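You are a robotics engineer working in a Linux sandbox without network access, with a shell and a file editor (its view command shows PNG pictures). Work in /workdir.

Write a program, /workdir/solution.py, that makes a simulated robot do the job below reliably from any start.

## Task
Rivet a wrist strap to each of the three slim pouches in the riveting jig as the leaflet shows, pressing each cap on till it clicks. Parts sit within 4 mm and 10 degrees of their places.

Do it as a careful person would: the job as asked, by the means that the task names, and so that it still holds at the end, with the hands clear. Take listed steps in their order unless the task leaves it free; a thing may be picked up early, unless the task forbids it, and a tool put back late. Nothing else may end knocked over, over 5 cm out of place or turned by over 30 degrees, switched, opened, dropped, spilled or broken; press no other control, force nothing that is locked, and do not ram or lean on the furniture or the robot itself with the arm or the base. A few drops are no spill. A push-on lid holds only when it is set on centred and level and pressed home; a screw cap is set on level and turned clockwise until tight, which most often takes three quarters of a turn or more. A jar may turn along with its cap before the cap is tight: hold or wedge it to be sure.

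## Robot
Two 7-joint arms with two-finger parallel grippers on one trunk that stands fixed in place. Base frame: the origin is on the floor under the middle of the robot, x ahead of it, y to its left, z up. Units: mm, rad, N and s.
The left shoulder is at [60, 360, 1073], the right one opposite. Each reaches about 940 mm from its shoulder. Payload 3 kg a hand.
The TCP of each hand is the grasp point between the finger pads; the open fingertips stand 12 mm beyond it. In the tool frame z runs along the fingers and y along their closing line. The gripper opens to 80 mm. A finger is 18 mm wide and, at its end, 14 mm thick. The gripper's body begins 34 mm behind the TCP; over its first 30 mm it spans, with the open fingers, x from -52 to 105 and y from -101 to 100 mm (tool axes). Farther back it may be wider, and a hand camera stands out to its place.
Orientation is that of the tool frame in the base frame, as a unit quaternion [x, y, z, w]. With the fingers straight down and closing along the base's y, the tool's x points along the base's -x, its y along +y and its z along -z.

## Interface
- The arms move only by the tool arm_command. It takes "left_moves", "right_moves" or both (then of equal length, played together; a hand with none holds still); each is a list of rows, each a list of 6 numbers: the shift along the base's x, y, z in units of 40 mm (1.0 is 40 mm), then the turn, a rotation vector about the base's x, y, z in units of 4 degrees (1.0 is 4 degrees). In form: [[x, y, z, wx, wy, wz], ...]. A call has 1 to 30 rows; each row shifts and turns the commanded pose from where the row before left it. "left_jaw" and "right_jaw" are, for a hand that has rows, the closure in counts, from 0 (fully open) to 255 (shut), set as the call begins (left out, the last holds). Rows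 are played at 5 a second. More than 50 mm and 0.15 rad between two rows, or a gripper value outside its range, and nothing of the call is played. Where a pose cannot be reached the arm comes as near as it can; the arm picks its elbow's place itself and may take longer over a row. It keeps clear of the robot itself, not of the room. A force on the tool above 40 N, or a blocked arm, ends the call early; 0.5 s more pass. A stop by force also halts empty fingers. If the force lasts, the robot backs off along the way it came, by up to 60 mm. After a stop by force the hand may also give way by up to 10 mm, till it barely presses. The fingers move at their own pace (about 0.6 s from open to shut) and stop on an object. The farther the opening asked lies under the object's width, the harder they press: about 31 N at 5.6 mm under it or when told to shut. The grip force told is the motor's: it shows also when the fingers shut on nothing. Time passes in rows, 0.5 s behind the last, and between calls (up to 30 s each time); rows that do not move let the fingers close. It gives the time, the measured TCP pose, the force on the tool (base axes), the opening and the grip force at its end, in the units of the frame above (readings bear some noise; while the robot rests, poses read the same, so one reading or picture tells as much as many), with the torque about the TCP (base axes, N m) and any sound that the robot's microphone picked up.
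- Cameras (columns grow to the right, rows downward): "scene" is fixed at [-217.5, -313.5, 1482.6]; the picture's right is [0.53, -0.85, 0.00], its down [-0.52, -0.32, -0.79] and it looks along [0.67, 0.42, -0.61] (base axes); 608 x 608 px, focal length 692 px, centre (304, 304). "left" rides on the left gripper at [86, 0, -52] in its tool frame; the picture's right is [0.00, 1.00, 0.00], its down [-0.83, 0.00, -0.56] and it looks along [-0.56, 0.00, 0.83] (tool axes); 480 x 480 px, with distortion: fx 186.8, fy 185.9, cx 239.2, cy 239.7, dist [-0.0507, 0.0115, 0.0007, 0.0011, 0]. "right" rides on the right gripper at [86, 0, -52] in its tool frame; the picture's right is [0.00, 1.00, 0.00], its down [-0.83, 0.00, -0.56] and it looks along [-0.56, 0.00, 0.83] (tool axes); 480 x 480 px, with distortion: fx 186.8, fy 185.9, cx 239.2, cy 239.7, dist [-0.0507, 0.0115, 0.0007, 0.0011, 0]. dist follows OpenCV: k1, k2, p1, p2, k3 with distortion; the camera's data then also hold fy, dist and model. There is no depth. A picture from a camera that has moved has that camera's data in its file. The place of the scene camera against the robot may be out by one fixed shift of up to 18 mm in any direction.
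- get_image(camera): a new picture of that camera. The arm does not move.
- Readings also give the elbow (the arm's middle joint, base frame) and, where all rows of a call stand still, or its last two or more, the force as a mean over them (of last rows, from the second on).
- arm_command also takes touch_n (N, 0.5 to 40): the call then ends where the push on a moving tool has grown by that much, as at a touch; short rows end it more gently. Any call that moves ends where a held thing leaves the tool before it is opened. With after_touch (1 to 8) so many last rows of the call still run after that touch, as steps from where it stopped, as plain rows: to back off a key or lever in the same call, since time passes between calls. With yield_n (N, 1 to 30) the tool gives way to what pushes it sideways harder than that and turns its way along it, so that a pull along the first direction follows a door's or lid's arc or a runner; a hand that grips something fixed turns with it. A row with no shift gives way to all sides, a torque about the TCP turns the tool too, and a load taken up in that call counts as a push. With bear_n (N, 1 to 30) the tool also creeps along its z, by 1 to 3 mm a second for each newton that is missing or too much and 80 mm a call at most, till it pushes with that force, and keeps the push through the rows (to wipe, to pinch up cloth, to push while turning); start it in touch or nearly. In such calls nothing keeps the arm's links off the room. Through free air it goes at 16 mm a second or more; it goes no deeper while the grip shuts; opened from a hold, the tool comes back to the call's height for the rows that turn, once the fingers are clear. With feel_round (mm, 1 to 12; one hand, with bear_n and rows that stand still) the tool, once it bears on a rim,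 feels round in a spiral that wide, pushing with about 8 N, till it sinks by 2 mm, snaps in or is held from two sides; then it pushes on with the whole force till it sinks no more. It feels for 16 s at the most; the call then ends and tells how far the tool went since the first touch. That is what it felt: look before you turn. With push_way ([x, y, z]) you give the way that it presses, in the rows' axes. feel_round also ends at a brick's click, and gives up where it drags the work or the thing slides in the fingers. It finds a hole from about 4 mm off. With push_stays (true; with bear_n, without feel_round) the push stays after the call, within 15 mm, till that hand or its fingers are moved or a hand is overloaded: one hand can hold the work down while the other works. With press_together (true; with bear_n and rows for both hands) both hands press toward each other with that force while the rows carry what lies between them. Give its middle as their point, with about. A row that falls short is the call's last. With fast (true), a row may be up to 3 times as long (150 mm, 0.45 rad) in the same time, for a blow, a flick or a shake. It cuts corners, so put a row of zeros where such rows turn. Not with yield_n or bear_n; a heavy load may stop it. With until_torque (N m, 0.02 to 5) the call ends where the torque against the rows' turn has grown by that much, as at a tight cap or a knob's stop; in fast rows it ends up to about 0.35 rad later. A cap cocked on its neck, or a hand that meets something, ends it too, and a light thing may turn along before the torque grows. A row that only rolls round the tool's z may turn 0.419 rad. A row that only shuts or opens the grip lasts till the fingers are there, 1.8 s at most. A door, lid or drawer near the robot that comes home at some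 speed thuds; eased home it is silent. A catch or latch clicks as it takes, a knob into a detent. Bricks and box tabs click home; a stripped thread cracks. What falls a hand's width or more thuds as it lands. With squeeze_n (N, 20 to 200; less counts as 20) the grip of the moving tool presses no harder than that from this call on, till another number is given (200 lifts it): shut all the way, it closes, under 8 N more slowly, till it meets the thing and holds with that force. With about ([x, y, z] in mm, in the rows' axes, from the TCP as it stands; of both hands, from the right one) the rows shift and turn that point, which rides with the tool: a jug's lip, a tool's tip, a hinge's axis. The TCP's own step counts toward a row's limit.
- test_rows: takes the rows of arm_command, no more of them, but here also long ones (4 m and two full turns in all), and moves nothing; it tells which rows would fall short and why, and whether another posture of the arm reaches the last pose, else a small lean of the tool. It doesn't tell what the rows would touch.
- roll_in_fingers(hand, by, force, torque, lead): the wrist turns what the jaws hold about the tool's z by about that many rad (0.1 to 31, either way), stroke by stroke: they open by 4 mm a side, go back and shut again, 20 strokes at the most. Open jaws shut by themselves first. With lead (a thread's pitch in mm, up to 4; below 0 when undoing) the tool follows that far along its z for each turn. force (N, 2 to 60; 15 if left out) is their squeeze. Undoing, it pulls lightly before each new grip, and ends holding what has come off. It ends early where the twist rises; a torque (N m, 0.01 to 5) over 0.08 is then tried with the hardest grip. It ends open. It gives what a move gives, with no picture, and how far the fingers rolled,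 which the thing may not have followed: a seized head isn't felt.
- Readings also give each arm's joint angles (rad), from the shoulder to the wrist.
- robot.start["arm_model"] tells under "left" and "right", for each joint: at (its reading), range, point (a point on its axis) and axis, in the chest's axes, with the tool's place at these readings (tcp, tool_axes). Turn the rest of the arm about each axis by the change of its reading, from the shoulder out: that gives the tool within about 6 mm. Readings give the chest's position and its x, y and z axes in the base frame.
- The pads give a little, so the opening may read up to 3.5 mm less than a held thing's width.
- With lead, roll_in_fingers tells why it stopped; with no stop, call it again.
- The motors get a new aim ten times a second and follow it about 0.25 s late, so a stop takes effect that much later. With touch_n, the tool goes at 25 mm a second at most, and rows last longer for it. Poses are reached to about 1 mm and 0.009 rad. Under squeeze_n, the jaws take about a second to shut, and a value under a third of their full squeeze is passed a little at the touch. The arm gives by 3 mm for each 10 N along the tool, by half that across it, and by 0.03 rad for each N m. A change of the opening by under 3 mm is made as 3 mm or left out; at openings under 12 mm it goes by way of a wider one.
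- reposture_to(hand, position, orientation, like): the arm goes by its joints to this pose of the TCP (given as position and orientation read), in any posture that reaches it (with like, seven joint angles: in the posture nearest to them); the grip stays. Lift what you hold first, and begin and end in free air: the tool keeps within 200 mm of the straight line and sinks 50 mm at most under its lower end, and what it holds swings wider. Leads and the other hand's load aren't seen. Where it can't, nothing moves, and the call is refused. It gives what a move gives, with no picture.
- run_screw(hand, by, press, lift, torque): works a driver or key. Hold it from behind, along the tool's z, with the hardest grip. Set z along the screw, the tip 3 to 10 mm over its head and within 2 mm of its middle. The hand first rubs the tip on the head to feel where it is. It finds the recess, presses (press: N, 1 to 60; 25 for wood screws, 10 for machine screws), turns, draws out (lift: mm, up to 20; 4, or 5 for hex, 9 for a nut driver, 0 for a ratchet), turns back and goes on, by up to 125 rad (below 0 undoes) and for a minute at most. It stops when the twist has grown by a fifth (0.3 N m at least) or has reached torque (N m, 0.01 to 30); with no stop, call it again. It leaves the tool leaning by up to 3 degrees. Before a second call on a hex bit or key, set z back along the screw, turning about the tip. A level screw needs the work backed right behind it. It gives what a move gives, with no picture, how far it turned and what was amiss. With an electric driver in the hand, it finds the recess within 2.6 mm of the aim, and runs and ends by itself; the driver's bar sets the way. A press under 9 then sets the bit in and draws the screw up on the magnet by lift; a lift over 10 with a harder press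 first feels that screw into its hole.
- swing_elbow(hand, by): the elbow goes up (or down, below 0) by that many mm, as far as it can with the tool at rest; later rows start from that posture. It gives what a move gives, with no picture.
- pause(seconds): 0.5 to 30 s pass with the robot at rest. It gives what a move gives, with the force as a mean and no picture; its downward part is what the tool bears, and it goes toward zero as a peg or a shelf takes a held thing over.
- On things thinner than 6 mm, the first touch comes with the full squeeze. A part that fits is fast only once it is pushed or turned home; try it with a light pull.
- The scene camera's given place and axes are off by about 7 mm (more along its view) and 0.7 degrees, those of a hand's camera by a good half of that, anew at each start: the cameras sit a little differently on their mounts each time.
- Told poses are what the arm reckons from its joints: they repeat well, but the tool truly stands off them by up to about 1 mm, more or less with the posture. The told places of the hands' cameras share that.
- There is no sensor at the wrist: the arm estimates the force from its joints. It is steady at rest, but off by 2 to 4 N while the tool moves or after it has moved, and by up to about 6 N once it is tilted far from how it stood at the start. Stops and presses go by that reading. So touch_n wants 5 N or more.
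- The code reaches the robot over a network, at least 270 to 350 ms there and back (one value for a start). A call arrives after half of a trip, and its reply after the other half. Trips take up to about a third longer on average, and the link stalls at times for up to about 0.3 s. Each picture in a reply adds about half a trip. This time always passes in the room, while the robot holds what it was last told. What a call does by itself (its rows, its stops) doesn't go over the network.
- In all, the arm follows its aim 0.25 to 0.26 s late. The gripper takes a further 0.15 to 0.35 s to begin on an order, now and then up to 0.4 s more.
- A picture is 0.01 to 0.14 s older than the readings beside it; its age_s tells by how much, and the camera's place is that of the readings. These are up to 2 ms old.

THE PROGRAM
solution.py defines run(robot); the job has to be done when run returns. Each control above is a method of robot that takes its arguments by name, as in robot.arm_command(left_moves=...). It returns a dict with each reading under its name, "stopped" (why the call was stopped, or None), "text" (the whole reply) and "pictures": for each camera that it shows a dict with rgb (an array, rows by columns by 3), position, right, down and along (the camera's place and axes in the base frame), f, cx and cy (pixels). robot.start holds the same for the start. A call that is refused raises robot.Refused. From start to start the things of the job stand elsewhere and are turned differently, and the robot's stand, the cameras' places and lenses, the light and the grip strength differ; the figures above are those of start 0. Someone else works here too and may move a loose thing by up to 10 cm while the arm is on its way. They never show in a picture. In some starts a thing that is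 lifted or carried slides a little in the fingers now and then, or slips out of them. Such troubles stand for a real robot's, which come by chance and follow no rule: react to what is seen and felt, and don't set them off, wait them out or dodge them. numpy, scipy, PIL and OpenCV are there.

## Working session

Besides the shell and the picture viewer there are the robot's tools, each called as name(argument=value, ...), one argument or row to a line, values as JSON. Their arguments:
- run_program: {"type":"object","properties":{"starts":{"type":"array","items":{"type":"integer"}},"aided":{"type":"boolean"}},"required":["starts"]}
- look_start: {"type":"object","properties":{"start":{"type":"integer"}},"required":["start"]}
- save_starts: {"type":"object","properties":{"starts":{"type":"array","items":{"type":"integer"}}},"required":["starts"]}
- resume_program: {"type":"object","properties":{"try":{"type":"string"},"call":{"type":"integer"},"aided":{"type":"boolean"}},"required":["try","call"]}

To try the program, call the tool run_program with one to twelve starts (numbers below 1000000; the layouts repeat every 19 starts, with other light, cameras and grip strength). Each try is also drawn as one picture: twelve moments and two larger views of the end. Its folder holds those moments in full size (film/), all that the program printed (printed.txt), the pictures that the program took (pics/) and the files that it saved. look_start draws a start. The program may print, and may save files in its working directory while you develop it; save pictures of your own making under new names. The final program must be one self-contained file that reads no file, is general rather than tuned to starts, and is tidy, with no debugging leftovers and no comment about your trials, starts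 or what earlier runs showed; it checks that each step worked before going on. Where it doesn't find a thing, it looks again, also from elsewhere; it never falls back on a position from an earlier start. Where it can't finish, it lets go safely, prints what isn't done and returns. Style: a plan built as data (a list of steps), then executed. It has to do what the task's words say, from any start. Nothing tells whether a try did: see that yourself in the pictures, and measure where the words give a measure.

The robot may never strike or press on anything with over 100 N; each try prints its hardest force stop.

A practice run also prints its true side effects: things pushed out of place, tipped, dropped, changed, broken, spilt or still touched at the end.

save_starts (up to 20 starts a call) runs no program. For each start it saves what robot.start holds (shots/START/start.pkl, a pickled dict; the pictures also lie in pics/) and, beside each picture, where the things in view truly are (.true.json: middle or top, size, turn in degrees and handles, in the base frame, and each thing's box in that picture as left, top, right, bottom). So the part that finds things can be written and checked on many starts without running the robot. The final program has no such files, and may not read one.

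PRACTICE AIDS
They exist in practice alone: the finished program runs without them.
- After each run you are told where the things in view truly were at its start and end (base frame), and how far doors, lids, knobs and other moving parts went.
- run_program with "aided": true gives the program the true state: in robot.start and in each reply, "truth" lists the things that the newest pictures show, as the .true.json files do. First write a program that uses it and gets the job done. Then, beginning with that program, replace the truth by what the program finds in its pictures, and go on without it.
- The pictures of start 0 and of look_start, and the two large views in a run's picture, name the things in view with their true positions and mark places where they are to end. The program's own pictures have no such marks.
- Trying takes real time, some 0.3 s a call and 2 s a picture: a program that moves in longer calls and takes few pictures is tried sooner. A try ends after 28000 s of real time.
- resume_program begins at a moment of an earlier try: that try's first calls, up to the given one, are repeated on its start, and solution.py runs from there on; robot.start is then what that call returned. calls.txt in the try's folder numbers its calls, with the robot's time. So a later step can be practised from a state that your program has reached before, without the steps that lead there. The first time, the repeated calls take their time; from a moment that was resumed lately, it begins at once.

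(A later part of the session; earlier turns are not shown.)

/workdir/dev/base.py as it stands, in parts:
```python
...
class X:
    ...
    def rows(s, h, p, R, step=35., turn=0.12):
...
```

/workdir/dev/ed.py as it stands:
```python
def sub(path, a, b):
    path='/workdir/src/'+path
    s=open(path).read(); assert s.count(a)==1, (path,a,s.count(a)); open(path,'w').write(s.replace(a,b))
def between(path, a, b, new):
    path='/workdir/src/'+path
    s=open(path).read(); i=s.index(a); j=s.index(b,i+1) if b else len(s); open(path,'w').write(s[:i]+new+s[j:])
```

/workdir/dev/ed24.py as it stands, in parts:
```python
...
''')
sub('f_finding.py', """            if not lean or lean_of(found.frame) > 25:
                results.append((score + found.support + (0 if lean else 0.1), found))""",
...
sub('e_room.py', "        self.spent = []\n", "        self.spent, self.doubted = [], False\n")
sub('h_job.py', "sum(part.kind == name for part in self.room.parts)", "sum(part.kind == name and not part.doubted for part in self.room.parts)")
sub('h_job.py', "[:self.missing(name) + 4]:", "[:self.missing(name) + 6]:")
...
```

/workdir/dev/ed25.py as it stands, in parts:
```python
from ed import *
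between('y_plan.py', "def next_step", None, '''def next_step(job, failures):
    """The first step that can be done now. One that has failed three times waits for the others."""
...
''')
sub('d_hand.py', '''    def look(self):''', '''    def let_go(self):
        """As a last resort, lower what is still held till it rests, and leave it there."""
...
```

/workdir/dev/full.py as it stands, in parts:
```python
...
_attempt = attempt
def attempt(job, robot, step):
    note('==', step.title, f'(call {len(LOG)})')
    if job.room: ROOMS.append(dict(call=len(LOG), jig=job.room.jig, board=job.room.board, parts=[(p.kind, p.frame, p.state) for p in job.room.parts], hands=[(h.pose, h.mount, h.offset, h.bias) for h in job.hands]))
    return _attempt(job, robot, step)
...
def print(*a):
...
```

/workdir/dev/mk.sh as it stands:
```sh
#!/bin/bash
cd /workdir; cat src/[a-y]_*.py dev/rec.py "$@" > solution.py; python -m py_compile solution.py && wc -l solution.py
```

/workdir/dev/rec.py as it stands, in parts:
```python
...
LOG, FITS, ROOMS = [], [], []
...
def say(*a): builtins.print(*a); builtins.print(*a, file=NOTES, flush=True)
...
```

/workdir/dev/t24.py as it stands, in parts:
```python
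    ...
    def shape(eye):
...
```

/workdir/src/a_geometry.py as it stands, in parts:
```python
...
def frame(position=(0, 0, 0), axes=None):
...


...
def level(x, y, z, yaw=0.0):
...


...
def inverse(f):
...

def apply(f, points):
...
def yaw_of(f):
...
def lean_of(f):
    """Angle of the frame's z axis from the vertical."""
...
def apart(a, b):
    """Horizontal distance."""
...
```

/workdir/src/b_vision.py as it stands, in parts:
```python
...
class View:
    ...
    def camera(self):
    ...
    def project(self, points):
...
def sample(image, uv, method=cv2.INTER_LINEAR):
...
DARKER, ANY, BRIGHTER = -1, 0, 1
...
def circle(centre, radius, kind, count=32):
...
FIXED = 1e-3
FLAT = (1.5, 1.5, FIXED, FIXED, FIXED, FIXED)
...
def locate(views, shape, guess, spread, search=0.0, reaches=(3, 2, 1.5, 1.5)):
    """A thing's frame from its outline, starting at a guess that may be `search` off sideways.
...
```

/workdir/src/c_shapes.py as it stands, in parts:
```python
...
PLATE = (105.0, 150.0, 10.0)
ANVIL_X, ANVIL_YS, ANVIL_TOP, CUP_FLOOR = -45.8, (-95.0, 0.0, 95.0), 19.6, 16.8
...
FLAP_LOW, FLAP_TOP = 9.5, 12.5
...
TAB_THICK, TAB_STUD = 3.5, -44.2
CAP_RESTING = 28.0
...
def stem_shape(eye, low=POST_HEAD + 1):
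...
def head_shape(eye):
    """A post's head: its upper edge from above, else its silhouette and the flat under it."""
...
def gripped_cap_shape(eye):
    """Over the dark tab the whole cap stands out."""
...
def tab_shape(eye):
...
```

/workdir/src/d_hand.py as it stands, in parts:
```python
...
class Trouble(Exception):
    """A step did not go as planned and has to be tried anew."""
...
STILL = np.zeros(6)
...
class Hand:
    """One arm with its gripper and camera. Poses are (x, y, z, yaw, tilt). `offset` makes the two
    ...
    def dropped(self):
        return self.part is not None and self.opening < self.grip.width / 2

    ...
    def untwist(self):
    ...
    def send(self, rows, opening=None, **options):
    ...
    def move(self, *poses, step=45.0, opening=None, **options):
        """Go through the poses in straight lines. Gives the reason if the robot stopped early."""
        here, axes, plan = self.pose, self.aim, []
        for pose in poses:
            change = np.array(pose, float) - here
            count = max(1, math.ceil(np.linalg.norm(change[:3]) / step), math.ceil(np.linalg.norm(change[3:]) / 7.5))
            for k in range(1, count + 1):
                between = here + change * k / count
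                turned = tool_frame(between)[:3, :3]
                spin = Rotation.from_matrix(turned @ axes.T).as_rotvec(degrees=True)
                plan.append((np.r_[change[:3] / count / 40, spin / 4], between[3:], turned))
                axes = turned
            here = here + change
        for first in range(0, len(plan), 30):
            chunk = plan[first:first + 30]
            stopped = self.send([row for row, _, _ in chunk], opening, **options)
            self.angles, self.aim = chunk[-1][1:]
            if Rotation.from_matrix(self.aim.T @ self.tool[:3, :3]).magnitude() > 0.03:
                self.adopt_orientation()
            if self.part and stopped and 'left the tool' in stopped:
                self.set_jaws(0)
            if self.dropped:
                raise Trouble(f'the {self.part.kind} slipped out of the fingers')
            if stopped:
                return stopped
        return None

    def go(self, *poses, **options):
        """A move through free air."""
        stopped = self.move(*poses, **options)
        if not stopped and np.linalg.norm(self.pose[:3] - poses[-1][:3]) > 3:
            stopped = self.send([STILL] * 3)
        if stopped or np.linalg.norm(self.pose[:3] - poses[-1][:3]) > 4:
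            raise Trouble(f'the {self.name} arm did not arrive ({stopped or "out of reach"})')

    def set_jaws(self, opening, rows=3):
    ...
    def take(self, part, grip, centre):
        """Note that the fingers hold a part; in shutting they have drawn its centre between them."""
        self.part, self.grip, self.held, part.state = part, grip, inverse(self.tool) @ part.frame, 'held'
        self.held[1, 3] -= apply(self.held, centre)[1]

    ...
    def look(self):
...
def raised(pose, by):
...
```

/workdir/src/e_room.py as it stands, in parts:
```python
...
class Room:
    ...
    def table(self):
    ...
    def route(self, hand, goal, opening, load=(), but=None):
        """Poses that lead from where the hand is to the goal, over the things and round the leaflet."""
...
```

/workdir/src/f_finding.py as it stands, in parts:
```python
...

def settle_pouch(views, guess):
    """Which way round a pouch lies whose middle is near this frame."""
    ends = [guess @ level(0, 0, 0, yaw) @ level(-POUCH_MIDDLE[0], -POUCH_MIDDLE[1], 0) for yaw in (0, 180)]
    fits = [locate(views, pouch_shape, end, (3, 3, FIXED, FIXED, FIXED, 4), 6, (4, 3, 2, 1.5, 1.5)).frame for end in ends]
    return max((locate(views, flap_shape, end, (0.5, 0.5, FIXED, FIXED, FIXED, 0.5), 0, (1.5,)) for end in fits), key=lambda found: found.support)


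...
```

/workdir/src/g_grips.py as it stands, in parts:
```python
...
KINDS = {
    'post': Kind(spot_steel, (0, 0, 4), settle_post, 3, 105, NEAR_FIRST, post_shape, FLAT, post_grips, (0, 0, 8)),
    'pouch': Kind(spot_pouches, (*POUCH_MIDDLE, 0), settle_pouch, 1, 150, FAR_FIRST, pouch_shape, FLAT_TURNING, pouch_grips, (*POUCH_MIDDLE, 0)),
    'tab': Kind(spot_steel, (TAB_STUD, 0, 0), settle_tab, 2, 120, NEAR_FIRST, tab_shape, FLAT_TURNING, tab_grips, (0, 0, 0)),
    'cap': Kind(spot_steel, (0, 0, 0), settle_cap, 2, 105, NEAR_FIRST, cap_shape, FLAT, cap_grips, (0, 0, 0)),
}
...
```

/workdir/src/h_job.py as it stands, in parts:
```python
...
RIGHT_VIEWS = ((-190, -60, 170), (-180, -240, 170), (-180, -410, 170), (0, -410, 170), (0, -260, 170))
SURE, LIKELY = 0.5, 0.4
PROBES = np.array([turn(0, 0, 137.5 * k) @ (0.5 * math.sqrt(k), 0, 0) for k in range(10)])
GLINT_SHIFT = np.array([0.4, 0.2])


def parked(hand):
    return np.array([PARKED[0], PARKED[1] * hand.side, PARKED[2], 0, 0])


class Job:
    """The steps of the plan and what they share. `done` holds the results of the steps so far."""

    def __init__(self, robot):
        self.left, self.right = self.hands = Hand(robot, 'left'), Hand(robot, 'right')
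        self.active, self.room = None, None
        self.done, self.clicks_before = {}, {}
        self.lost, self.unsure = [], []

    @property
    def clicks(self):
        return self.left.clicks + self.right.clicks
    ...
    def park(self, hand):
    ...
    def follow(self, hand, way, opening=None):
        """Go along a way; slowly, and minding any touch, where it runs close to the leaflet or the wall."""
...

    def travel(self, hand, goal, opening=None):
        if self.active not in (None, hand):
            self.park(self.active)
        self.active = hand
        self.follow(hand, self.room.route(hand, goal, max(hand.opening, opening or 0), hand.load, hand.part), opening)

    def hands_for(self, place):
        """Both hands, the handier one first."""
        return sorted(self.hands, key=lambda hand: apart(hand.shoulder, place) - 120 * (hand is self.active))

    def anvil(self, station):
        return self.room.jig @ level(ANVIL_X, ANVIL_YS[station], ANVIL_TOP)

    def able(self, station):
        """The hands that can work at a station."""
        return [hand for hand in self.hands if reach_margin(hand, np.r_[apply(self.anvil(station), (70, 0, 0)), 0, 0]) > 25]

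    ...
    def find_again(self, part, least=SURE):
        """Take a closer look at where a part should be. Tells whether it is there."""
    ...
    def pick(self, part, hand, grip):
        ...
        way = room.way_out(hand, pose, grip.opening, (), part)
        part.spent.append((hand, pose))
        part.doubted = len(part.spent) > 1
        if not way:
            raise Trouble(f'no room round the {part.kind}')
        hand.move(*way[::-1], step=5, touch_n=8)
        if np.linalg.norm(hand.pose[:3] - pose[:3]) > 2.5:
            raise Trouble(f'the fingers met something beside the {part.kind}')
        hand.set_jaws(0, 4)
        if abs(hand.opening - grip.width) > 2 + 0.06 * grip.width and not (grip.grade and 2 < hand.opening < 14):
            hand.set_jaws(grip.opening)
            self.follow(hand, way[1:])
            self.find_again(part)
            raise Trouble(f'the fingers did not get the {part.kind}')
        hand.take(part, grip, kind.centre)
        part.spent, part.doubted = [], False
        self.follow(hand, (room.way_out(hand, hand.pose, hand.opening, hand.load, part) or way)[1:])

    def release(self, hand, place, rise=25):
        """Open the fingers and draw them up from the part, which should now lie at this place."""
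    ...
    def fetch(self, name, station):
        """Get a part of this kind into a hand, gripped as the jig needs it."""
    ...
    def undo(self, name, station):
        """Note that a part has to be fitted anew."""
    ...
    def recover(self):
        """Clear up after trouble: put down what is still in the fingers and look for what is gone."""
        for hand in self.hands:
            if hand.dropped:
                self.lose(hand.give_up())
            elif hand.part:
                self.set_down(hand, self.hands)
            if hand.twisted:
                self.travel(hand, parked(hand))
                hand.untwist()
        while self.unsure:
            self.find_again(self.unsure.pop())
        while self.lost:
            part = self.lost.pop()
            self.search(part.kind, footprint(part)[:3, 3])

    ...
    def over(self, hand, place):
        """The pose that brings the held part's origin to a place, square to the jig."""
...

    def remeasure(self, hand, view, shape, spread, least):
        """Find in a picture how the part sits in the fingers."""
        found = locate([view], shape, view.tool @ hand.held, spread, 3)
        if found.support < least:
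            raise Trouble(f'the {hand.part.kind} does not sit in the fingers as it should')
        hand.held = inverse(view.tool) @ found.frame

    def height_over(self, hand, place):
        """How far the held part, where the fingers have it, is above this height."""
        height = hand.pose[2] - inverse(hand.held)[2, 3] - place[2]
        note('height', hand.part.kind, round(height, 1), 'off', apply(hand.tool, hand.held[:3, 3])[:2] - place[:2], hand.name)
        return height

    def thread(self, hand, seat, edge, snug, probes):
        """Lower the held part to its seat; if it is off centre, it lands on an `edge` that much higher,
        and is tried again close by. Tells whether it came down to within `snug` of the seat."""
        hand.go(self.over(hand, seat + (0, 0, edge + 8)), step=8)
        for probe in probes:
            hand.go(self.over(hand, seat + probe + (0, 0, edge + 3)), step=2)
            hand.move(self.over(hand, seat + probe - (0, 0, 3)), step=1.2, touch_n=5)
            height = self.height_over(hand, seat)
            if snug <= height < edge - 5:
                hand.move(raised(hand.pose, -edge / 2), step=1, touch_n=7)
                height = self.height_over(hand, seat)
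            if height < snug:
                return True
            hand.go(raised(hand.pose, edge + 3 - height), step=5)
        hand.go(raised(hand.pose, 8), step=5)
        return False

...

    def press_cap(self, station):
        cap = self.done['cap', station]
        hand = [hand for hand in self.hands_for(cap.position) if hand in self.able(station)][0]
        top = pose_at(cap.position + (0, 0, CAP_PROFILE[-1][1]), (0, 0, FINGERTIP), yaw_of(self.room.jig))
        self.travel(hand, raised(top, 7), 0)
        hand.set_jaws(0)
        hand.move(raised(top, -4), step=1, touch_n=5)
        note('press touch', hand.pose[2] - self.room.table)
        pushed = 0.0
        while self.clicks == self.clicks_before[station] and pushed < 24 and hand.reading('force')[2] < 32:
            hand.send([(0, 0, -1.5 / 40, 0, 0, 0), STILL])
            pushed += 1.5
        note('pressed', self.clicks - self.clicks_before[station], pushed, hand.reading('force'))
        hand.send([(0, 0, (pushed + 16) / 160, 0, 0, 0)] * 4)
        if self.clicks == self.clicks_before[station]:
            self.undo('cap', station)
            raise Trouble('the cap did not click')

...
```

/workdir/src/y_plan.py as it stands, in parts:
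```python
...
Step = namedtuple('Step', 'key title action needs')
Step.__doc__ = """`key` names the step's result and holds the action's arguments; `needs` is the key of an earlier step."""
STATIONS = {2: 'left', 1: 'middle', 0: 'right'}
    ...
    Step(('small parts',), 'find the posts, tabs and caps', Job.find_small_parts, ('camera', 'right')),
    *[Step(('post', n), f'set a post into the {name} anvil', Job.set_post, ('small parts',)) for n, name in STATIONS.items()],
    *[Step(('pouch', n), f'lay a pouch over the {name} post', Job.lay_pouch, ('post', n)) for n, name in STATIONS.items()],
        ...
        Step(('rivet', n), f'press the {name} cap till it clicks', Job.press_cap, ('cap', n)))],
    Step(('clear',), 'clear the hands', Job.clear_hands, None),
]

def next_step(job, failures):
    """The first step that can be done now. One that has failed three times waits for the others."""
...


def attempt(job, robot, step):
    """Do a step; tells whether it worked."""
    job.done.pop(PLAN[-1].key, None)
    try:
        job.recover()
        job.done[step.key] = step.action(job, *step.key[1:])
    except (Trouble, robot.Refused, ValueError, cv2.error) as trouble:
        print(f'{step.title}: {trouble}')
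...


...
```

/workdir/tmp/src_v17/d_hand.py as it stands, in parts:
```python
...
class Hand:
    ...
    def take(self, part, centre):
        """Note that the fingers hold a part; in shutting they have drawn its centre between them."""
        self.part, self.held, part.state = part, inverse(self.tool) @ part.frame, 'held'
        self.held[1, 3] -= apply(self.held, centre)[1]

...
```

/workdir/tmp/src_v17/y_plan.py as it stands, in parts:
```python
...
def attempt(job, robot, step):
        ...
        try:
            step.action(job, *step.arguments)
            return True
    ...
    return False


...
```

```bash
cd /workdir/dev && cat > ed26.py <<'E'
from ed import *
# grips that do not snap shut
sub('d_hand.py', "return self.part is not None and self.opening < self.grip.width / 2",
 "return self.part is not None and self.opening < max(self.grip.width - 4, self.grip.width / 2)")
sub('d_hand.py', """                self.set_jaws(0)
            if self.dropped""", """                self.send([STILL] * 3)
            if self.dropped""")
sub('d_hand.py', "self.part, self.grip, self.held, part.state = part, grip, inverse(self.tool) @ part.frame, 'held'",
 "self.part, self.held, part.state = part, inverse(self.tool) @ part.frame, 'held'\n        self.grip = grip._replace(width=self.opening)")
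sub('h_job.py', """        hand.set_jaws(0, 4)
        if abs(hand.opening - grip.width) > 2 + 0.06 * grip.width and not (grip.grade and 2 < hand.opening < 14):
""", """        hand.set_jaws(0 if part.kind == 'post' else grip.width - FIRM, 4)
        if abs(hand.opening - grip.width) > 2 + 0.03 * grip.width and not (part.kind == 'post' and grip.grade and 2 < hand.opening < 14):
""")
sub('h_job.py', "SURE, LIKELY = 0.5, 0.4\n", "SURE, LIKELY = 0.5, 0.4\nFIRM = 6.5\n")
# untwisting
between('h_job.py', "    def travel(self", "    def hands_for", '''    def travel(self, hand, goal, opening=None):
        """Go to a pose, with the other hand out of the way. An arm that has wound itself up is unwound."""
        if self.active not in (None, hand):
            self.park(self.active)
        for last in (False, True):
            if hand.twisted:
                self.park(hand)
                hand.untwist()
            self.active = hand
            try:
                return self.follow(hand, self.room.route(hand, goal, max(hand.opening, opening or 0), hand.load, hand.part), opening)
            except Trouble:
                if last or hand.dropped or not hand.twisted:
                    raise

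''')
sub('h_job.py', """            if hand.twisted:
                self.travel(hand, parked(hand))
                hand.untwist()
        while self.unsure""", """        while self.unsure""")
between('h_job.py', "    def remeasure(self", "    def height_over", '''    def remeasure(self, hand, view, fitting, height_known):
        """Find in a picture how the part sits in the fingers. The picture gives only the line on
        which it lies; unless its height is known, take the point nearest to where it was thought to be."""
        guess = view.tool @ hand.held
        found = locate([view], lambda eye: fitting.shape(eye, view.opening), guess, fitting.spread, 3)
        if found.support < fitting.least:
            raise Trouble(f'the {hand.part.kind} does not sit in the fingers as it should')
        ray = found.frame[:3, 3] - view.camera[:3, 3]
        weighted = ray / np.square((0.5, 0.5, 0.01 if height_known else fitting.doubt))
        found.frame[:3, 3] -= ray * (weighted @ (found.frame - guess)[:3, 3]) / (weighted @ ray)
        hand.held = inverse(view.tool) @ found.frame

''')
between('h_job.py', "    def thread(self", "    def press_cap", '''    def thread(self, hand, seat, fitting):
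        """Lower the held part to its seat; where it lands on an edge, try again close by. Tells whether
        it came down. If not, the touches have shown how high it sits in the fingers."""
        edge, heights = fitting.edge, []
        hand.go(self.over(hand, seat + (0, 0, edge + 8)), step=8)
        for probe in PROBES * fitting.stride:
            hand.go(self.over(hand, seat + probe + (0, 0, max([edge, *heights]) + 3)), step=2)
            hand.move(self.over(hand, seat + probe - (0, 0, 3)), step=1.2, touch_n=5)
            height = self.height_over(hand, seat)
            if fitting.snug <= height < edge - 4:
                hand.move(raised(hand.pose, -edge / 2), step=1, touch_n=7)
                height = self.height_over(hand, seat)
            if height < fitting.snug:
                return True
            heights.append(height)
            hand.go(raised(hand.pose, max(edge, *heights) + 3 - height), step=5)
        hand.go(raised(hand.pose, 8), step=5)
        hand.held[2, 3] += (np.median(heights) - edge) * (fitting.rounds > 1)
        return False

    def leave(self, hand, place, fitting):
        """Let go of the held part and make sure that it lies in its place."""
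        def in_place(found):
            return apart(found[:3, 3], place[:3, 3]) < fitting.play and lean_of(found) < 8 and (
                part.kind in ('post', 'cap') or abs(yaw_of(inverse(place) @ found)) < 6)

        part = self.release(hand, place, fitting.rise)
        found = locate([hand.look()], KINDS[part.kind].shape, place, KINDS[part.kind].spread)
        if not (found.support >= fitting.seen and in_place(found.frame) or self.find_again(part, fitting.seen) and in_place(part.frame)):
            raise Trouble(f'the {part.kind} does not lie in its place')
        part.state = 'fitted'
        return part

    def sight(self, view, name, station):
        """Where in a picture a station takes this part: the anvil's cup, or else the post."""
        anvil = self.anvil(station)
        if name == 'post':
            return locate([view], anvil_shape, anvil, FLAT, 3).frame[:2, 3]
        post = self.done['post', station].frame
        if name != 'pouch':
            low = PLATE[2] + FLAP_TOP + TAB_THICK * (name == 'cap') - CUP_FLOOR
            found = locate([view], lambda eye: stem_shape(eye, low), post, (0.6, 0.6, FIXED, FIXED, FIXED, FIXED), 0, (2.5, 1.5, 1.5))
        elif cup_is_empty(view, anvil):
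            self.undo('post', station)
            raise Trouble('the post is no longer in its anvil')
        else:
            found = locate([view], post_shape, post, FLAT)
        return found.frame[:2, 3] + GLINT_SHIFT

    def fit_part(self, name, station):
        """Fetch a part, measure it in the fingers and against the station, lower it there and leave it."""
        hand, fitting = self.fetch(name, station), FITTINGS[name]
        seat = np.r_[self.anvil(station)[:2, 3], self.room.table + fitting.seat]
        self.clicks_before[station] = self.clicks
        for count in range(fitting.rounds):
            self.travel(hand, self.over(hand, seat + fitting.lookout + (0, 0, fitting.swoop)))
            if fitting.swoop:
                hand.go(self.over(hand, seat + fitting.lookout), step=10)
            view = hand.look()
            seat[:2] = self.sight(view, name, station)
            self.remeasure(hand, view, fitting, count > 0)
            if self.thread(hand, seat, fitting):
                return self.leave(hand, level(*seat, yaw_of(self.room.jig)), fitting)
        raise Trouble(f'the {name} does not go into its place')

''')
sub('h_job.py', """GLINT_SHIFT = np.array([0.4, 0.2])""", '''GLINT_SHIFT = np.array([0.4, 0.2])

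Fitting = namedtuple('Fitting', 'seat lookout swoop shape spread doubt least edge snug stride rounds rise seen play')
Fitting.__doc__ = """How a part goes into the jig, where its `seat` is this high over the table. It is held at
`lookout` from there, which it comes down to from `swoop` higher, and measured by its `shape`, with this `spread`,
this `doubt` of its height and at `least` this support. Off centre it lands on an `edge` this high over the seat;
within `snug` it is in. `stride` scales the probes, of which there are so many `rounds`. The open fingers
`rise`; then it must be `seen` with this support within `play` of its place."""
FITTINGS = {
    'post': Fitting(CUP_FLOOR, (0, 0, 23), 0, lambda eye, opening: head_shape(eye), FLAT, 1.0, 0.3,
                    2.5, 1.5, 1.6, 3, 25, 0.35, 1.5),
    'pouch': Fitting(PLATE[2], (17, 0, 29), 0, gripped_flap_shape, (2, 1, 0.7, FIXED, 1, 1.5), 0.01, 0.55,
                     12.5, 3.0, 1.0, 1, 30, 0.35, 2.5),
    'tab': Fitting(PLATE[2] + FLAP_TOP, (0, -20, 22), 18, lambda eye, opening: tab_shape(eye), (1, 1, FIXED, FIXED, 4, 2), 0.4, 0.35,
                   8.7, 2.5, 1.0, 3, 25, 0.2, 2.5),
    'cap': Fitting(CAP_RESTING, (4, 0, 18), 0, lambda eye, opening: gripped_cap_shape(eye), FLAT, 0.5, 0.5,
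                   2.8, 1.2, 1.0, 3, 16, 0.6, 2.0),
}''')
sub('f_finding.py', "def settle_pouch(", '''def cup_is_empty(view, anvil):
    """An empty cup is darker than the anvil's top round it; a post's head is not."""
    def brightness(*radii):
        points = np.vstack([circle((0, 0, 0), radius, ANY, 16)[:, :3] for radius in radii])
        return np.median(sample(view.smooth, view.project(apply(anvil, points))[None]))
    return brightness(3.2, 4.0, 4.8) < 0.83 * brightness(7.5, 8.8)


def settle_pouch(''')
between('y_plan.py', "    *[Step(('post', n)", "    Step(('clear',)", """    *[Step(('post', n), f'set a post into the {name} anvil', Job.fit_part, ('small parts',)) for n, name in STATIONS.items()],
    *[Step(('pouch', n), f'lay a pouch over the {name} post', Job.fit_part, ('post', n)) for n, name in STATIONS.items()],
    *[Step(('tab', n), f'lay a strap tab over the {name} post', Job.fit_part, ('pouch', n)) for n, name in STATIONS.items()],
    *[step for n, name in STATIONS.items() for step in (
        Step(('cap', n), f'set a cap on the {name} post', Job.fit_part, ('tab', n)),
        Step(('rivet', n), f'press the {name} cap till it clicks', Job.press_cap, ('cap', n)))],
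""")
sub('y_plan.py', "step.action(job, *step.key[1:])", "step.action(job, *step.key)")
sub('y_plan.py', "Step.__doc__ = \"\"\"`key` names the step's result and holds the action's arguments;", "Step.__doc__ = \"\"\"`key` names the step's result and holds the action's arguments;")
E
python ed26.py; sed -n 1,25p ../src/y_plan.py
```

```text
# ---------------------------------------------------------------- the plan

Step = namedtuple('Step', 'key title action needs')
Step.__doc__ = """`key` names the step's result and holds the action's arguments; `needs` is the key of an earlier step."""
STATIONS = {2: 'left', 1: 'middle', 0: 'right'}
TRIES = 6

PLAN = [
    Step(('jig',), 'find the jig', Job.find_jig, None),
    Step(('camera', 'left'), 'calibrate the left camera', Job.calibrate_camera, ('jig',)),
    Step(('pouches',), 'find the pouches', Job.find_pouches, ('camera', 'left')),
    Step(('camera', 'right'), 'calibrate the right camera', Job.calibrate_camera, ('pouches',)),
    Step(('small parts',), 'find the posts, tabs and caps', Job.find_small_parts, ('camera', 'right')),
    *[Step(('post', n), f'set a post into the {name} anvil', Job.fit_part, ('small parts',)) for n, name in STATIONS.items()],
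    *[Step(('pouch', n), f'lay a pouch over the {name} post', Job.fit_part, ('post', n)) for n, name in STATIONS.items()],
    *[Step(('tab', n), f'lay a strap tab over the {name} post', Job.fit_part, ('pouch', n)) for n, name in STATIONS.items()],
    *[step for n, name in STATIONS.items() for step in (
        Step(('cap', n), f'set a cap on the {name} post', Job.fit_part, ('tab', n)),
        Step(('rivet', n), f'press the {name} cap till it clicks', Job.press_cap, ('cap', n)))],
    Step(('clear',), 'clear the hands', Job.clear_hands, None),
]
```

```bash
cd /workdir/dev && cat > ed27.py <<'E'
from ed import *
between('y_plan.py', "Step = namedtuple", "def next_step", '''Step = namedtuple('Step', 'key title action arguments needs')
Step.__doc__ = """`key` names the step's result; `needs` is the key of an earlier step."""
STATIONS = {2: 'left', 1: 'middle', 0: 'right'}
TRIES = 6


def fit_step(name, station, title, needs):
    return Step((name, station), title.format(STATIONS[station]), Job.fit_part, (name, station), needs)


PLAN = [
    Step('jig', 'find the jig', Job.find_jig, (), None),
    Step('left camera', 'calibrate the left camera', Job.calibrate_camera, ('left',), 'jig'),
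    Step('pouches', 'find the pouches', Job.find_pouches, (), 'left camera'),
    Step('right camera', 'calibrate the right camera', Job.calibrate_camera, ('right',), 'pouches'),
    Step('small parts', 'find the posts, tabs and caps', Job.find_small_parts, (), 'right camera'),
    *[fit_step('post', n, 'set a post into the {} anvil', 'small parts') for n in STATIONS],
    *[fit_step('pouch', n, 'lay a pouch over the {} post', ('post', n)) for n in STATIONS],
    *[fit_step('tab', n, 'lay a strap tab over the {} post', ('pouch', n)) for n in STATIONS],
    *[step for n in STATIONS for step in (
        fit_step('cap', n, 'set a cap on the {} post', ('tab', n)),
        Step(('rivet', n), f'press the {STATIONS[n]} cap till it clicks', Job.press_cap, (n,), ('cap', n)))],
    Step('clear', 'clear the hands', Job.clear_hands, (), None),
]


''')
sub('y_plan.py', "step.action(job, *step.key)", "step.action(job, *step.arguments)")
sub('y_plan.py', "job.done.pop(PLAN[-1].key, None)", "job.done.pop('clear', None)")
sub('h_job.py', """            found = locate([view], lambda eye: stem_shape(eye, low), post,""", """            found = locate([view], lambda eye: stem_shape(eye, low), post,""")
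E
python ed27.py; sed -n 168,174p ../runs/025_start76/calls.txt | cut -c1-200; cat > ../solution.py <<'E'
import numpy as np
def run(robot):
    def show(r):
        print(r['time_s'], r['left_position'], r['left_gripper_width'], r['left_grip_force'], r.get('heard'), (r['stopped'] or '')[:60],
              [(t['centre'], t['yaw'], t['tilt']) for t in r['truth'] if 'pouch' in t['name'] and 'size' in t and t['centre'][1] > 500])
    show(robot.arm_command(left_moves=[[0]*6]*4, left_jaw=int(255*(1-40/80))))
    show(robot.arm_command(left_moves=[[0,0,1/3,0,0,0]]*3))
    for k in range(3): show(robot.arm_command(left_moves=[[0,-0.1,0,0,0,0]]*3))
E
```

```text
168 298.4 s arm_command
169 298.8 s get_image
170 301.6 s arm_command
171 304.1 s arm_command
172 306.5 s arm_command
173 307.9 s arm_command
174 312.1 s arm_command
```

resume_program(
  try="025_start76",
  call=170,
  aided=true,
)

```text
start 76: the program ran to its end; ended at 310 s after 5 calls; force stops 0; side effects: none; picture: runs/026_start76/film.png
truly, at the start (base frame, mm): rivet post middle [289.0, 116.0, 747.0], turned -100.0 degrees; slim pouch middle [453.0, 487.0, 751.0], turned -175.0 degrees; short strap tab middle [346.0, 9.0, 763.0], turned -176.0 degrees; rivet post middle [592.0, -124.0, 747.0], turned 124.0 degrees; slim pouch middle [522.0, 589.0, 751.0], turned 176.0 degrees; short strap tab middle [350.0, -41.0, 763.0], turned -176.0 degrees; rivet post middle [498.0, -48.0, 756.0], turned -77.0 degrees; slim pouch middle [391.0, 734.0, 751.0], turned 57.0 degrees; short strap tab middle [353.0, -91.0, 763.0], turned -176.0 degrees; rivet cap middle [465.0, 17.0, 763.0], turned -86.0 degrees; rivet cap middle [468.0, -33.0, 763.0], turned -86.0 degrees; rivet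 cap middle [471.0, -83.0, 763.0], turned -86.0 degrees; strap leaflet middle [634.0, 265.0, 888.0], turned -90.0 degrees; riveting jig middle [465.0, 265.0, 754.0], turned -90.0 degrees; rivet board middle [406.0, -37.0, 751.0], turned -86.0 degrees; short wrist strap middle [264.0, -97.0, 750.0]
truly, at the end (base frame, mm): slim pouch middle [482.0, 370.0, 761.0], turned 180.0 degrees; short strap tab middle [346.0, 9.0, 763.0], turned -176.0 degrees; rivet post middle [420.0, 170.0, 764.0], turned 130.0 degrees; slim pouch middle [483.0, 275.0, 761.0], turned 180.0 degrees; short strap tab middle [350.0, -41.0, 763.0], turned -176.0 degrees; rivet post middle [420.0, 265.0, 764.0], turned -73.0 degrees; slim pouch middle [388.0, 741.0, 751.0], turned 52.0 degrees; short strap tab middle [353.0, -91.0, 763.0], turned -176.0 degrees; rivet cap middle [465.0, 17.0, 763.0], turned -86.0 degrees; rivet cap middle [468.0, -33.0, 763.0], turned -86.0 degrees; rivet cap middle [471.0, -83.0, 763.0], turned -86.0 degrees; riveting jig middle [465.0, 265.0, 754.0], turned -90.0 degrees
304.1 [394.5, 740.4, 755.7] 46.5 24.7 None  [([390.0, 734.0, 751.0], 57.0, 0)]
305.7 [394.3, 739.8, 795.3] 37.2 0.1 None stopped in row 3 (left hand): the held thing left the tool;  [([388.0, 741.0, 751.0], 52.0, 0)]
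307.2 [394.5, 727.4, 794.9] 40.5 0.1 None  [([388.0, 741.0, 751.0], 52.0, 0)]
308.7 [394.6, 716.3, 794.8] 40.5 0.1 None  [([388.0, 741.0, 751.0], 52.0, 0)]
310.2 [394.3, 703.9, 795.4] 40.5 0.0 None  [([388.0, 741.0, 751.0], 52.0, 0)]
```

```bash
cd /workdir/dev && cat > inject.py <<'E'
# development only: lets a carried part go now and then, to exercise the recovery
import zlib
CHANCE = {'post': 0.25, 'pouch': 0.4, 'tab': 0.45, 'cap': 0.5}
_take, _send = Hand.take, Hand.send
_state = {'rng': None, 'left': None, 'count': Counter()}
def take(self, part, grip, centre):
    _take(self, part, grip, centre)
    if _state['rng'] is None:
        _state['rng'] = np.random.default_rng(zlib.crc32(np.asarray(self.robot.start['pictures']['scene']['rgb']).tobytes()))
    rng = _state['rng']
    _state['left'] = int(rng.integers(2, 26)) if rng.random() < CHANCE[part.kind] and _state['count'][part.kind] < 2 and not getattr(part, 'fell', 0) and grip.grade == 0 else None
def send(self, rows, opening=None, **options):
    if self.part and _state['left'] is not None and np.abs(rows).max() > 0.1 and options.get('touch_n', 10) == 10:
        k = _state['left']
        if k < len(rows):
            _state['left'] = None; _state['count'][self.part.kind] += 1
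            if k: _send(self, rows[:k], opening, **options)
            shut = 0 if self.part.kind == 'post' else self.grip.width - FIRM
            _send(self, (list(rows[k:k + 3]) + [STILL] * 3)[:4], self.grip.width + 9)
            _send(self, [STILL] * 3, shut)
            here = self.pose
            near = sorted((t for t in self.robot.truth or [] if self.part.kind in t['name'] and 'size' in t), key=lambda t: apart(t['centre'], here))
            say(f'[{len(LOG)}] INJECTED', self.part.kind, here[:3].round().tolist(), [(t['centre'], t['yaw'], t['tilt']) for t in near[:1]])
            return 'the held thing left the tool'
        _state['left'] -= len(rows)
    return _send(self, rows, opening, **options)
Hand.take, Hand.send = take, send
E
cd ..; sed -i "s/def attempt(job, robot, step):/def attempt(job, robot, step):/" dev/full.py; dev/mk.sh dev/full.py dev/inject.py
```

```text
1802 solution.py
```

run_program(
  starts=[81,82,83,84,85,86],
  aided=true,
)

```text
start 81: the program ran to its end; ended at 1058 s after 571 calls; force stops 0; side effects: none; picture: runs/027_start81/film.png
truly, at the start (base frame, mm): rivet post middle [565.0, -326.0, 747.0], turned -68.0 degrees; slim pouch middle [482.0, 323.0, 751.0], turned 180.0 degrees; short strap tab middle [415.0, -150.0, 763.0], turned 177.0 degrees; rivet post middle [519.0, -103.0, 744.0], turned -49.0 degrees; slim pouch middle [593.0, 452.0, 751.0], turned -174.0 degrees; short strap tab middle [413.0, -200.0, 763.0], turned 177.0 degrees; rivet post middle [306.0, -24.0, 747.0], turned -64.0 degrees; slim pouch middle [559.0, 586.0, 751.0], turned -74.0 degrees; short strap tab middle [410.0, -250.0, 763.0], turned 177.0 degrees; rivet cap middle [533.0, -156.0, 763.0], turned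 -93.0 degrees; rivet cap middle [531.0, -206.0, 763.0], turned -93.0 degrees; rivet cap middle [529.0, -256.0, 763.0], turned -93.0 degrees; strap leaflet middle [635.0, 115.0, 888.0], turned -90.0 degrees; riveting jig middle [465.0, 115.0, 754.0], turned -90.0 degrees; rivet board middle [469.0, -203.0, 751.0], turned -93.0 degrees; short wrist strap middle [321.0, -246.0, 751.0]
truly, at the end (base frame, mm): slim pouch middle [482.0, 222.0, 761.0], turned -179.0 degrees; short strap tab middle [397.0, 210.0, 765.0], turned 180.0 degrees; rivet post middle [420.0, 20.0, 764.0], turned 10.0 degrees; slim pouch middle [483.0, 125.0, 761.0], turned 180.0 degrees; short strap tab middle [415.0, -169.0, 752.0], turned 178.0 degrees; slim pouch middle [465.0, 169.0, 768.0], turned -179.0 degrees; short strap tab middle [401.0, 64.0, 753.0], turned -178.0 degrees; rivet cap middle [420.0, 210.0, 770.0], turned -93.0 degrees; rivet cap middle [531.0, -206.0, 763.0], turned -93.0 degrees; rivet cap middle [528.0, -256.0, 763.0], turned -93.0 degrees; short wrist strap middle [308.0, 209.0, 752.0]
[177] INJECTED pouch [476.0, 378.0, 795.0] [([498.0, 430.0, 751.0], -116.0, 0)]
[178] lay a pouch over the right post: the pouch slipped out of the fingers
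[197] INJECTED pouch [473.0, 120.0, 800.0] [([483.0, 126.0, 779.0], -159.0, 1)]
[200] lay a pouch over the right post: the left arm did not arrive (out of reach)
[223] INJECTED tab [430.0, -123.0, 814.0] [([415.0, -168.0, 752.0], 178.0, 1)]
[224] lay a strap tab over the middle post: the tab slipped out of the fingers
[250] INJECTED tab [419.0, 95.0, 813.0] [([398.0, 56.0, 779.0], 179.0, 16)]
[420] lay a strap tab over the middle post: no tab can be got at
[475] lay a pouch over the right post: no pouch can be got at
[547] lay a strap tab over the middle post: the right arm did not arrive (out of reach)
[572] Not done: lay a pouch over the right post; lay a strap tab over the middle post; lay a strap tab over the right post; set a cap on the middle post; press the middle cap till it clicks; set a cap on the right post; press the right 
calls 572 pictures 196 sim 1057.5 real 833

start 82: the program ran to its end; ended at 2446 s after 1306 calls; force stops 0; side effects: none; picture: runs/027_start82/film.png
truly, at the start (base frame, mm): rivet post middle [709.0, -77.0, 747.0], turned 76.0 degrees; slim pouch middle [453.0, 379.0, 751.0], turned -167.0 degrees; short strap tab middle [484.0, -90.0, 763.0], turned -180.0 degrees; rivet post middle [506.0, -267.0, 747.0], turned 166.0 degrees; slim pouch middle [447.0, 494.0, 751.0], turned -170.0 degrees; short strap tab middle [484.0, -140.0, 763.0], turned -180.0 degrees; rivet post middle [550.0, -261.0, 747.0], turned 176.0 degrees; slim pouch middle [435.0, 617.0, 751.0], turned -27.0 degrees; short strap tab middle [484.0, -190.0, 763.0], turned -180.0 degrees; rivet cap middle [602.0, -90.0, 763.0], turned -90.0 degrees; rivet cap middle [602.0, -140.0, 763.0], turned -90.0 degrees; rivet cap middle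 [602.0, -190.0, 763.0], turned -90.0 degrees; strap leaflet middle [684.0, 165.0, 888.0], turned -90.0 degrees; riveting jig middle [515.0, 165.0, 754.0], turned -90.0 degrees; short wrist strap middle [394.0, -190.0, 751.0]; rivet board middle [540.0, -140.0, 751.0], turned -90.0 degrees
truly, at the end (base frame, mm): slim pouch middle [533.0, 270.0, 761.0], turned 180.0 degrees; short strap tab middle [490.0, -91.0, 763.0], turned 180.0 degrees; rivet post middle [470.0, 165.0, 764.0], turned 166.0 degrees; slim pouch middle [532.0, 175.0, 761.0], turned 180.0 degrees; short strap tab middle [448.0, 240.0, 764.0], turned -179.0 degrees; rivet post middle [470.0, 260.0, 764.0], turned 169.0 degrees; slim pouch middle [549.0, 81.0, 761.0], turned -179.0 degrees; short strap tab middle [466.0, 41.0, 753.0], turned -179.0 degrees; rivet cap middle [602.0, -90.0, 763.0], turned -90.0 degrees; rivet cap middle [602.0, -140.0, 763.0], turned -90.0 degrees; rivet cap middle [602.0, -190.0, 763.0], turned -90.0 degrees; short wrist strap middle [359.0, 240.0, 749.0]
[178] INJECTED pouch [527.0, 179.0, 795.0] [([532.0, 175.0, 761.0], 180.0, 0)]
[179] lay a pouch over the right post: the left arm did not arrive (the held thing left the tool)
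[195] INJECTED pouch [542.0, 82.0, 795.0] [([549.0, 81.0, 761.0], -179.0, 0)]
[196] lay a pouch over the right post: the pouch slipped out of the fingers
[263] lay a pouch over the right post: no pouch can be got at
[270] lay a strap tab over the left post: the tab slipped out of the fingers
[388] INJECTED tab [468.0, 240.0, 797.0] [([448.0, 240.0, 764.0], -179.0, 5)]
[504] INJECTED tab [481.0, 84.0, 815.0] [([466.0, 41.0, 753.0], -179.0, 1)]
[680] lay a strap tab over the middle post: no tab can be got at
[842] lay a pouch over the right post: no pouch can be got at
[959] lay a strap tab over the left post: no tab can be got at
[1165] lay a strap tab over the middle post: no tab can be got at
[1307] Not done: lay a pouch over the right post; lay a strap tab over the left post; lay a strap tab over the middle post; lay a strap tab over the right post; set a cap on the left post; press the left cap till it clicks; set a cap on 
calls 1307 pictures 541 sim 2446.2 real 1849

start 83: the program ran to its end; ended at 2039 s after 1118 calls; force stops 0; side effects: none; picture: runs/027_start83/film.png
truly, at the start (base frame, mm): rivet post middle [592.0, -141.0, 747.0], turned 173.0 degrees; slim pouch middle [504.0, 277.0, 751.0], turned -175.0 degrees; short strap tab middle [491.0, -219.0, 763.0], turned 178.0 degrees; rivet post middle [533.0, -121.0, 747.0], turned 120.0 degrees; slim pouch middle [427.0, 499.0, 751.0], turned 111.0 degrees; short strap tab middle [489.0, -269.0, 763.0], turned 178.0 degrees; rivet post middle [572.0, -245.0, 756.0], turned -145.0 degrees; slim pouch middle [640.0, 518.0, 751.0], turned 151.0 degrees; short strap tab middle [487.0, -319.0, 763.0], turned 178.0 degrees; rivet cap middle [609.0, -223.0, 763.0], turned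 -92.0 degrees; rivet cap middle [607.0, -273.0, 763.0], turned -92.0 degrees; rivet cap middle [606.0, -323.0, 763.0], turned -92.0 degrees; strap leaflet middle [685.0, 65.0, 888.0], turned -90.0 degrees; rivet board middle [545.0, -271.0, 751.0], turned -92.0 degrees; riveting jig middle [515.0, 65.0, 754.0], turned -90.0 degrees; short wrist strap middle [398.0, -316.0, 751.0]
truly, at the end (base frame, mm): rivet post middle [470.0, -29.0, 764.0], turned 130.0 degrees; slim pouch middle [533.0, 170.0, 761.0], turned 180.0 degrees; short strap tab middle [448.0, 160.0, 765.0], turned 179.0 degrees; rivet post middle [470.0, 160.0, 764.0], turned 128.0 degrees; slim pouch middle [532.0, 78.0, 761.0], turned -180.0 degrees; short strap tab middle [455.0, 25.0, 760.0], turned -137.0 degrees; rivet post middle [470.0, 66.0, 764.0], turned -141.0 degrees; slim pouch middle [514.0, 248.0, 751.0], turned 179.0 degrees; short strap tab middle [393.0, -66.0, 753.0], turned -111.0 degrees; rivet cap middle [484.0, 54.0, 769.0], turned -85.0 degrees; rivet cap middle [606.0, -323.0, 763.0], turned -92.0 degrees; rivet board middle [545.0, -271.0, 751.0], turned -92.0 degrees
[124] INJECTED pouch [510.0, 224.0, 795.0] [([513.0, 256.0, 751.0], 175.0, 0)]
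[125] lay a pouch over the middle post: the pouch slipped out of the fingers
[143] INJECTED pouch [475.0, 319.0, 796.0] [([467.0, 351.0, 751.0], 166.0, 0)]
[197] lay a pouch over the right post: no pouch can be got at
[265] INJECTED tab [490.0, -30.0, 815.0] [([475.0, -69.0, 753.0], -180.0, 2)]
[266] lay a strap tab over the left post: the tab slipped out of the fingers
[390] INJECTED tab [471.0, 63.0, 793.0] [([447.0, 49.0, 764.0], 179.0, 4)]
[391] lay a strap tab over the middle post: the tab slipped out of the fingers
[545] lay a strap tab over the middle post: the tab does not sit in the fingers as it should
[728] lay a strap tab over the middle post: no tab can be got at
[739] INJECTED cap [487.0, 45.0, 798.0] [([491.0, 17.0, 754.0], -92.0, 0)]
[740] set a cap on the left post: the cap slipped out of the fingers
[756] set a cap on the left post: the fingers met something beside the cap
[764] INJECTED cap [482.0, 88.0, 796.0] [([484.0, 54.0, 769.0], -85.0, 23)]
[765] set a cap on the left post: the cap slipped out of the fingers
[824] lay a pouch over the right post: no pouch can be got at
[954] lay a strap tab over the middle post: no tab can be got at
[1119] Not done: lay a pouch over the right post; lay a strap tab over the middle post; lay a strap tab over the right post; set a cap on the middle post; press the middle cap till it clicks; set a cap on the right post; press the right 
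calls 1119 pictures 424 sim 2039.3 real 1663

start 84: the program ran to its end; ended at 792 s after 444 calls; force stops 0; side effects: none; picture: runs/027_start84/film.png
truly, at the start (base frame, mm): rivet post middle [442.0, -13.0, 747.0], turned 3.0 degrees; slim pouch middle [484.0, 379.0, 751.0], turned -180.0 degrees; short strap tab middle [398.0, -93.0, 763.0], turned -177.0 degrees; rivet post middle [473.0, -282.0, 747.0], turned 48.0 degrees; slim pouch middle [497.0, 509.0, 751.0], turned 33.0 degrees; short strap tab middle [401.0, -143.0, 763.0], turned -177.0 degrees; rivet post middle [584.0, -129.0, 747.0], turned -141.0 degrees; slim pouch middle [476.0, 663.0, 751.0], turned -161.0 degrees; short strap tab middle [403.0, -193.0, 763.0], turned -177.0 degrees; rivet cap middle [517.0, -88.0, 763.0], turned -87.0 degrees; rivet cap middle [519.0, -138.0, 763.0], turned -87.0 degrees; rivet cap middle [521.0, -188.0, 763.0], turned -87.0 degrees; strap leaflet middle [635.0, 165.0, 888.0], turned -90.0 degrees; rivet board middle [457.0, -141.0, 751.0], turned -87.0 degrees; riveting jig middle [465.0, 165.0, 754.0], turned -90.0 degrees; short wrist strap middle [314.0, -197.0, 751.0]
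truly, at the end (base frame, mm): rivet post middle [420.0, 260.0, 764.0], turned 10.0 degrees; slim pouch middle [501.0, 265.0, 761.0], turned -173.0 degrees; short strap tab middle [397.0, 165.0, 765.0], turned -180.0 degrees; slim pouch middle [483.0, 175.0, 761.0], turned 179.0 degrees; short strap tab middle [398.0, 70.0, 765.0], turned 180.0 degrees; slim pouch middle [484.0, 81.0, 761.0], turned 179.0 degrees; short strap tab middle [403.0, -193.0, 763.0], turned -178.0 degrees; rivet cap middle [420.0, 165.0, 770.0], turned -87.0 degrees; rivet cap middle [435.0, 64.0, 768.0], turned -129.0 degrees; rivet cap middle [420.0, 70.0, 770.0], turned -86.0 degrees; short wrist strap middle [314.0, -197.0, 751.0]
[94] lay a pouch over the left post: a pouch was no longer where it had been
[113] INJECTED pouch [492.0, 271.0, 795.0] [([499.0, 272.0, 761.0], -180.0, 0)]
[114] lay a pouch over the left post: the pouch slipped out of the fingers
[162] INJECTED pouch [459.0, 357.0, 795.0] [([445.0, 377.0, 753.0], 123.0, 5)]
[294] INJECTED cap [472.0, -34.0, 796.0] [([494.0, -82.0, 753.0], -87.0, 0)]
[295] set a cap on the right post: the cap slipped out of the fingers
[315] INJECTED cap [425.0, 69.0, 800.0] [([435.0, 64.0, 769.0], -117.0, 144)]
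[384] lay a pouch over the left post: no pouch can be got at
[445] Not done: lay a pouch over the left post; lay a strap tab over the left post; set a cap on the left post; press the left cap till it clicks
calls 445 pictures 149 sim 791.5 real 652

start 85: the program ran to its end; ended at 2238 s after 1200 calls; force stops 0; side effects: none; picture: runs/027_start85/film.png
truly, at the start (base frame, mm): rivet post middle [446.0, 125.0, 747.0], turned 178.0 degrees; slim pouch middle [623.0, 353.0, 751.0], turned -169.0 degrees; short strap tab middle [507.0, -112.0, 763.0], turned 174.0 degrees; rivet post middle [693.0, -265.0, 747.0], turned 60.0 degrees; slim pouch middle [717.0, 494.0, 751.0], turned 102.0 degrees; short strap tab middle [502.0, -161.0, 763.0], turned 174.0 degrees; slim pouch middle [528.0, 519.0, 751.0], turned -109.0 degrees; short strap tab middle [497.0, -211.0, 763.0], turned 174.0 degrees; rivet cap middle [625.0, -123.0, 763.0], turned -96.0 degrees; rivet cap middle [620.0, -173.0, 763.0], turned -96.0 degrees; rivet cap middle [615.0, -223.0, 763.0], turned -96.0 degrees; rivet board middle [558.0, -167.0, 751.0], turned -96.0 degrees; short wrist strap middle [408.0, -202.0, 749.0]; short wrist strap middle [413.0, -153.0, 750.0]; riveting jig middle [615.0, 115.0, 754.0], turned -90.0 degrees; strap leaflet middle [784.0, 115.0, 888.0], turned -90.0 degrees
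truly, at the end (base frame, mm): slim pouch middle [633.0, 220.0, 761.0], turned 180.0 degrees; short strap tab middle [548.0, 210.0, 765.0], turned -180.0 degrees; rivet post middle [570.0, 115.0, 764.0], turned 61.0 degrees; slim pouch middle [633.0, 30.0, 761.0], turned 180.0 degrees; short strap tab middle [504.0, -162.0, 763.0], turned 174.0 degrees; rivet post middle [570.0, 20.0, 764.0], turned 106.0 degrees; slim pouch middle [633.0, 125.0, 761.0], turned 180.0 degrees; short strap tab middle [515.0, -129.0, 752.0], turned 175.0 degrees; rivet cap middle [570.0, 210.0, 770.0], turned -72.0 degrees; rivet cap middle [620.0, -173.0, 763.0], turned -95.0 degrees; rivet cap middle [615.0, -223.0, 763.0], turned -95.0 degrees
[69] set a post into the middle anvil: a post was no longer where it had been
[138] INJECTED post [612.0, -92.0, 796.0] [([625.0, -134.0, 756.0], 40.0, 0)]
[139] set a post into the right anvil: the post slipped out of the fingers
[159] set a post into the right anvil: the fingers did not get the post
[207] INJECTED pouch [575.0, 347.0, 795.0] [([559.0, 402.0, 751.0], -138.0, 0)]
[208] lay a pouch over the middle post: the pouch slipped out of the fingers
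[240] INJECTED pouch [647.0, 366.0, 794.0] [([673.0, 394.0, 751.0], 107.0, 0)]
[241] lay a pouch over the right post: the pouch slipped out of the fingers
[287] INJECTED tab [524.0, -164.0, 814.0] [([504.0, -162.0, 763.0], 174.0, 0)]
[288] lay a strap tab over the middle post: the tab slipped out of the fingers
[394] INJECTED tab [537.0, -98.0, 814.0] [([515.0, -129.0, 752.0], 175.0, 2)]
[565] lay a strap tab over the middle post: no tab can be got at
[622] lay a strap tab over the right post: no tab can be got at
[771] set a cap on the left post: the cap does not lie in its place
[881] lay a strap tab over the middle post: no tab can be got at
[1072] lay a strap tab over the right post: no tab can be got at
[1201] Not done: lay a strap tab over the middle post; lay a strap tab over the right post; set a cap on the middle post; press the middle cap till it clicks; set a cap on the right post; press the right cap till it clicks
calls 1201 pictures 479 sim 2237.8 real 1743

start 86: the program ran to its end; ended at 2314 s after 1207 calls; force stops 0; side effects: none; picture: runs/027_start86/film.png
truly, at the start (base frame, mm): rivet post middle [417.0, -228.0, 747.0], turned 27.0 degrees; slim pouch middle [489.0, 389.0, 751.0], turned -4.0 degrees; short strap tab middle [571.0, -119.0, 763.0], turned 168.0 degrees; rivet post middle [550.0, -16.0, 747.0], turned 148.0 degrees; slim pouch middle [477.0, 511.0, 751.0], turned -167.0 degrees; short strap tab middle [560.0, -168.0, 763.0], turned 168.0 degrees; rivet post middle [712.0, -163.0, 756.0], turned -92.0 degrees; slim pouch middle [679.0, 549.0, 751.0], turned 69.0 degrees; short strap tab middle [549.0, -217.0, 763.0], turned 168.0 degrees; rivet cap middle [686.0, -144.0, 763.0], turned -102.0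 degrees; rivet cap middle [676.0, -193.0, 763.0], turned -102.0 degrees; rivet cap middle [665.0, -242.0, 763.0], turned -102.0 degrees; strap leaflet middle [734.0, 165.0, 888.0], turned -90.0 degrees; riveting jig middle [565.0, 165.0, 754.0], turned -90.0 degrees; short wrist strap middle [462.0, -198.0, 751.0]; rivet board middle [615.0, -180.0, 751.0], turned -102.0 degrees
truly, at the end (base frame, mm): slim pouch middle [583.0, 270.0, 761.0], turned 180.0 degrees; short strap tab middle [545.0, 6.0, 748.0], turned 174.0 degrees; slim pouch middle [583.0, 175.0, 761.0], turned 180.0 degrees; short strap tab middle [497.0, 260.0, 765.0], turned -180.0 degrees; slim pouch middle [583.0, 80.0, 761.0], turned 180.0 degrees; rivet cap middle [520.0, 260.0, 770.0], turned -106.0 degrees; rivet cap middle [676.0, -193.0, 763.0], turned -103.0 degrees; rivet cap middle [665.0, -242.0, 763.0], turned -103.0 degrees; short wrist strap middle [408.0, 259.0, 752.0]
[180] INJECTED pouch [564.0, 330.0, 797.0] [([582.0, 378.0, 751.0], -116.0, 0)]
[181] lay a pouch over the right post: the pouch slipped out of the fingers
[213] INJECTED tab [556.0, 48.0, 816.0] [([545.0, 6.0, 748.0], 174.0, 14)]
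[214] lay a strap tab over the left post: the tab slipped out of the fingers
[338] INJECTED tab [520.0, 164.0, 792.0] [([499.0, 159.0, 772.0], 180.0, 4)]
[339] lay a strap tab over the middle post: the tab slipped out of the fingers
[519] lay a strap tab over the middle post: no tab can be got at
[640] lay a strap tab over the right post: no tab can be got at
[873] lay a strap tab over the middle post: no tab can be got at
[1075] lay a strap tab over the right post: no tab can be got at
[1208] Not done: lay a strap tab over the middle post; lay a strap tab over the right post; set a cap on the middle post; press the middle cap till it clicks; set a cap on the right post; press the right cap till it clicks
calls 1208 pictures 475 sim 2313.6 real 1792
```

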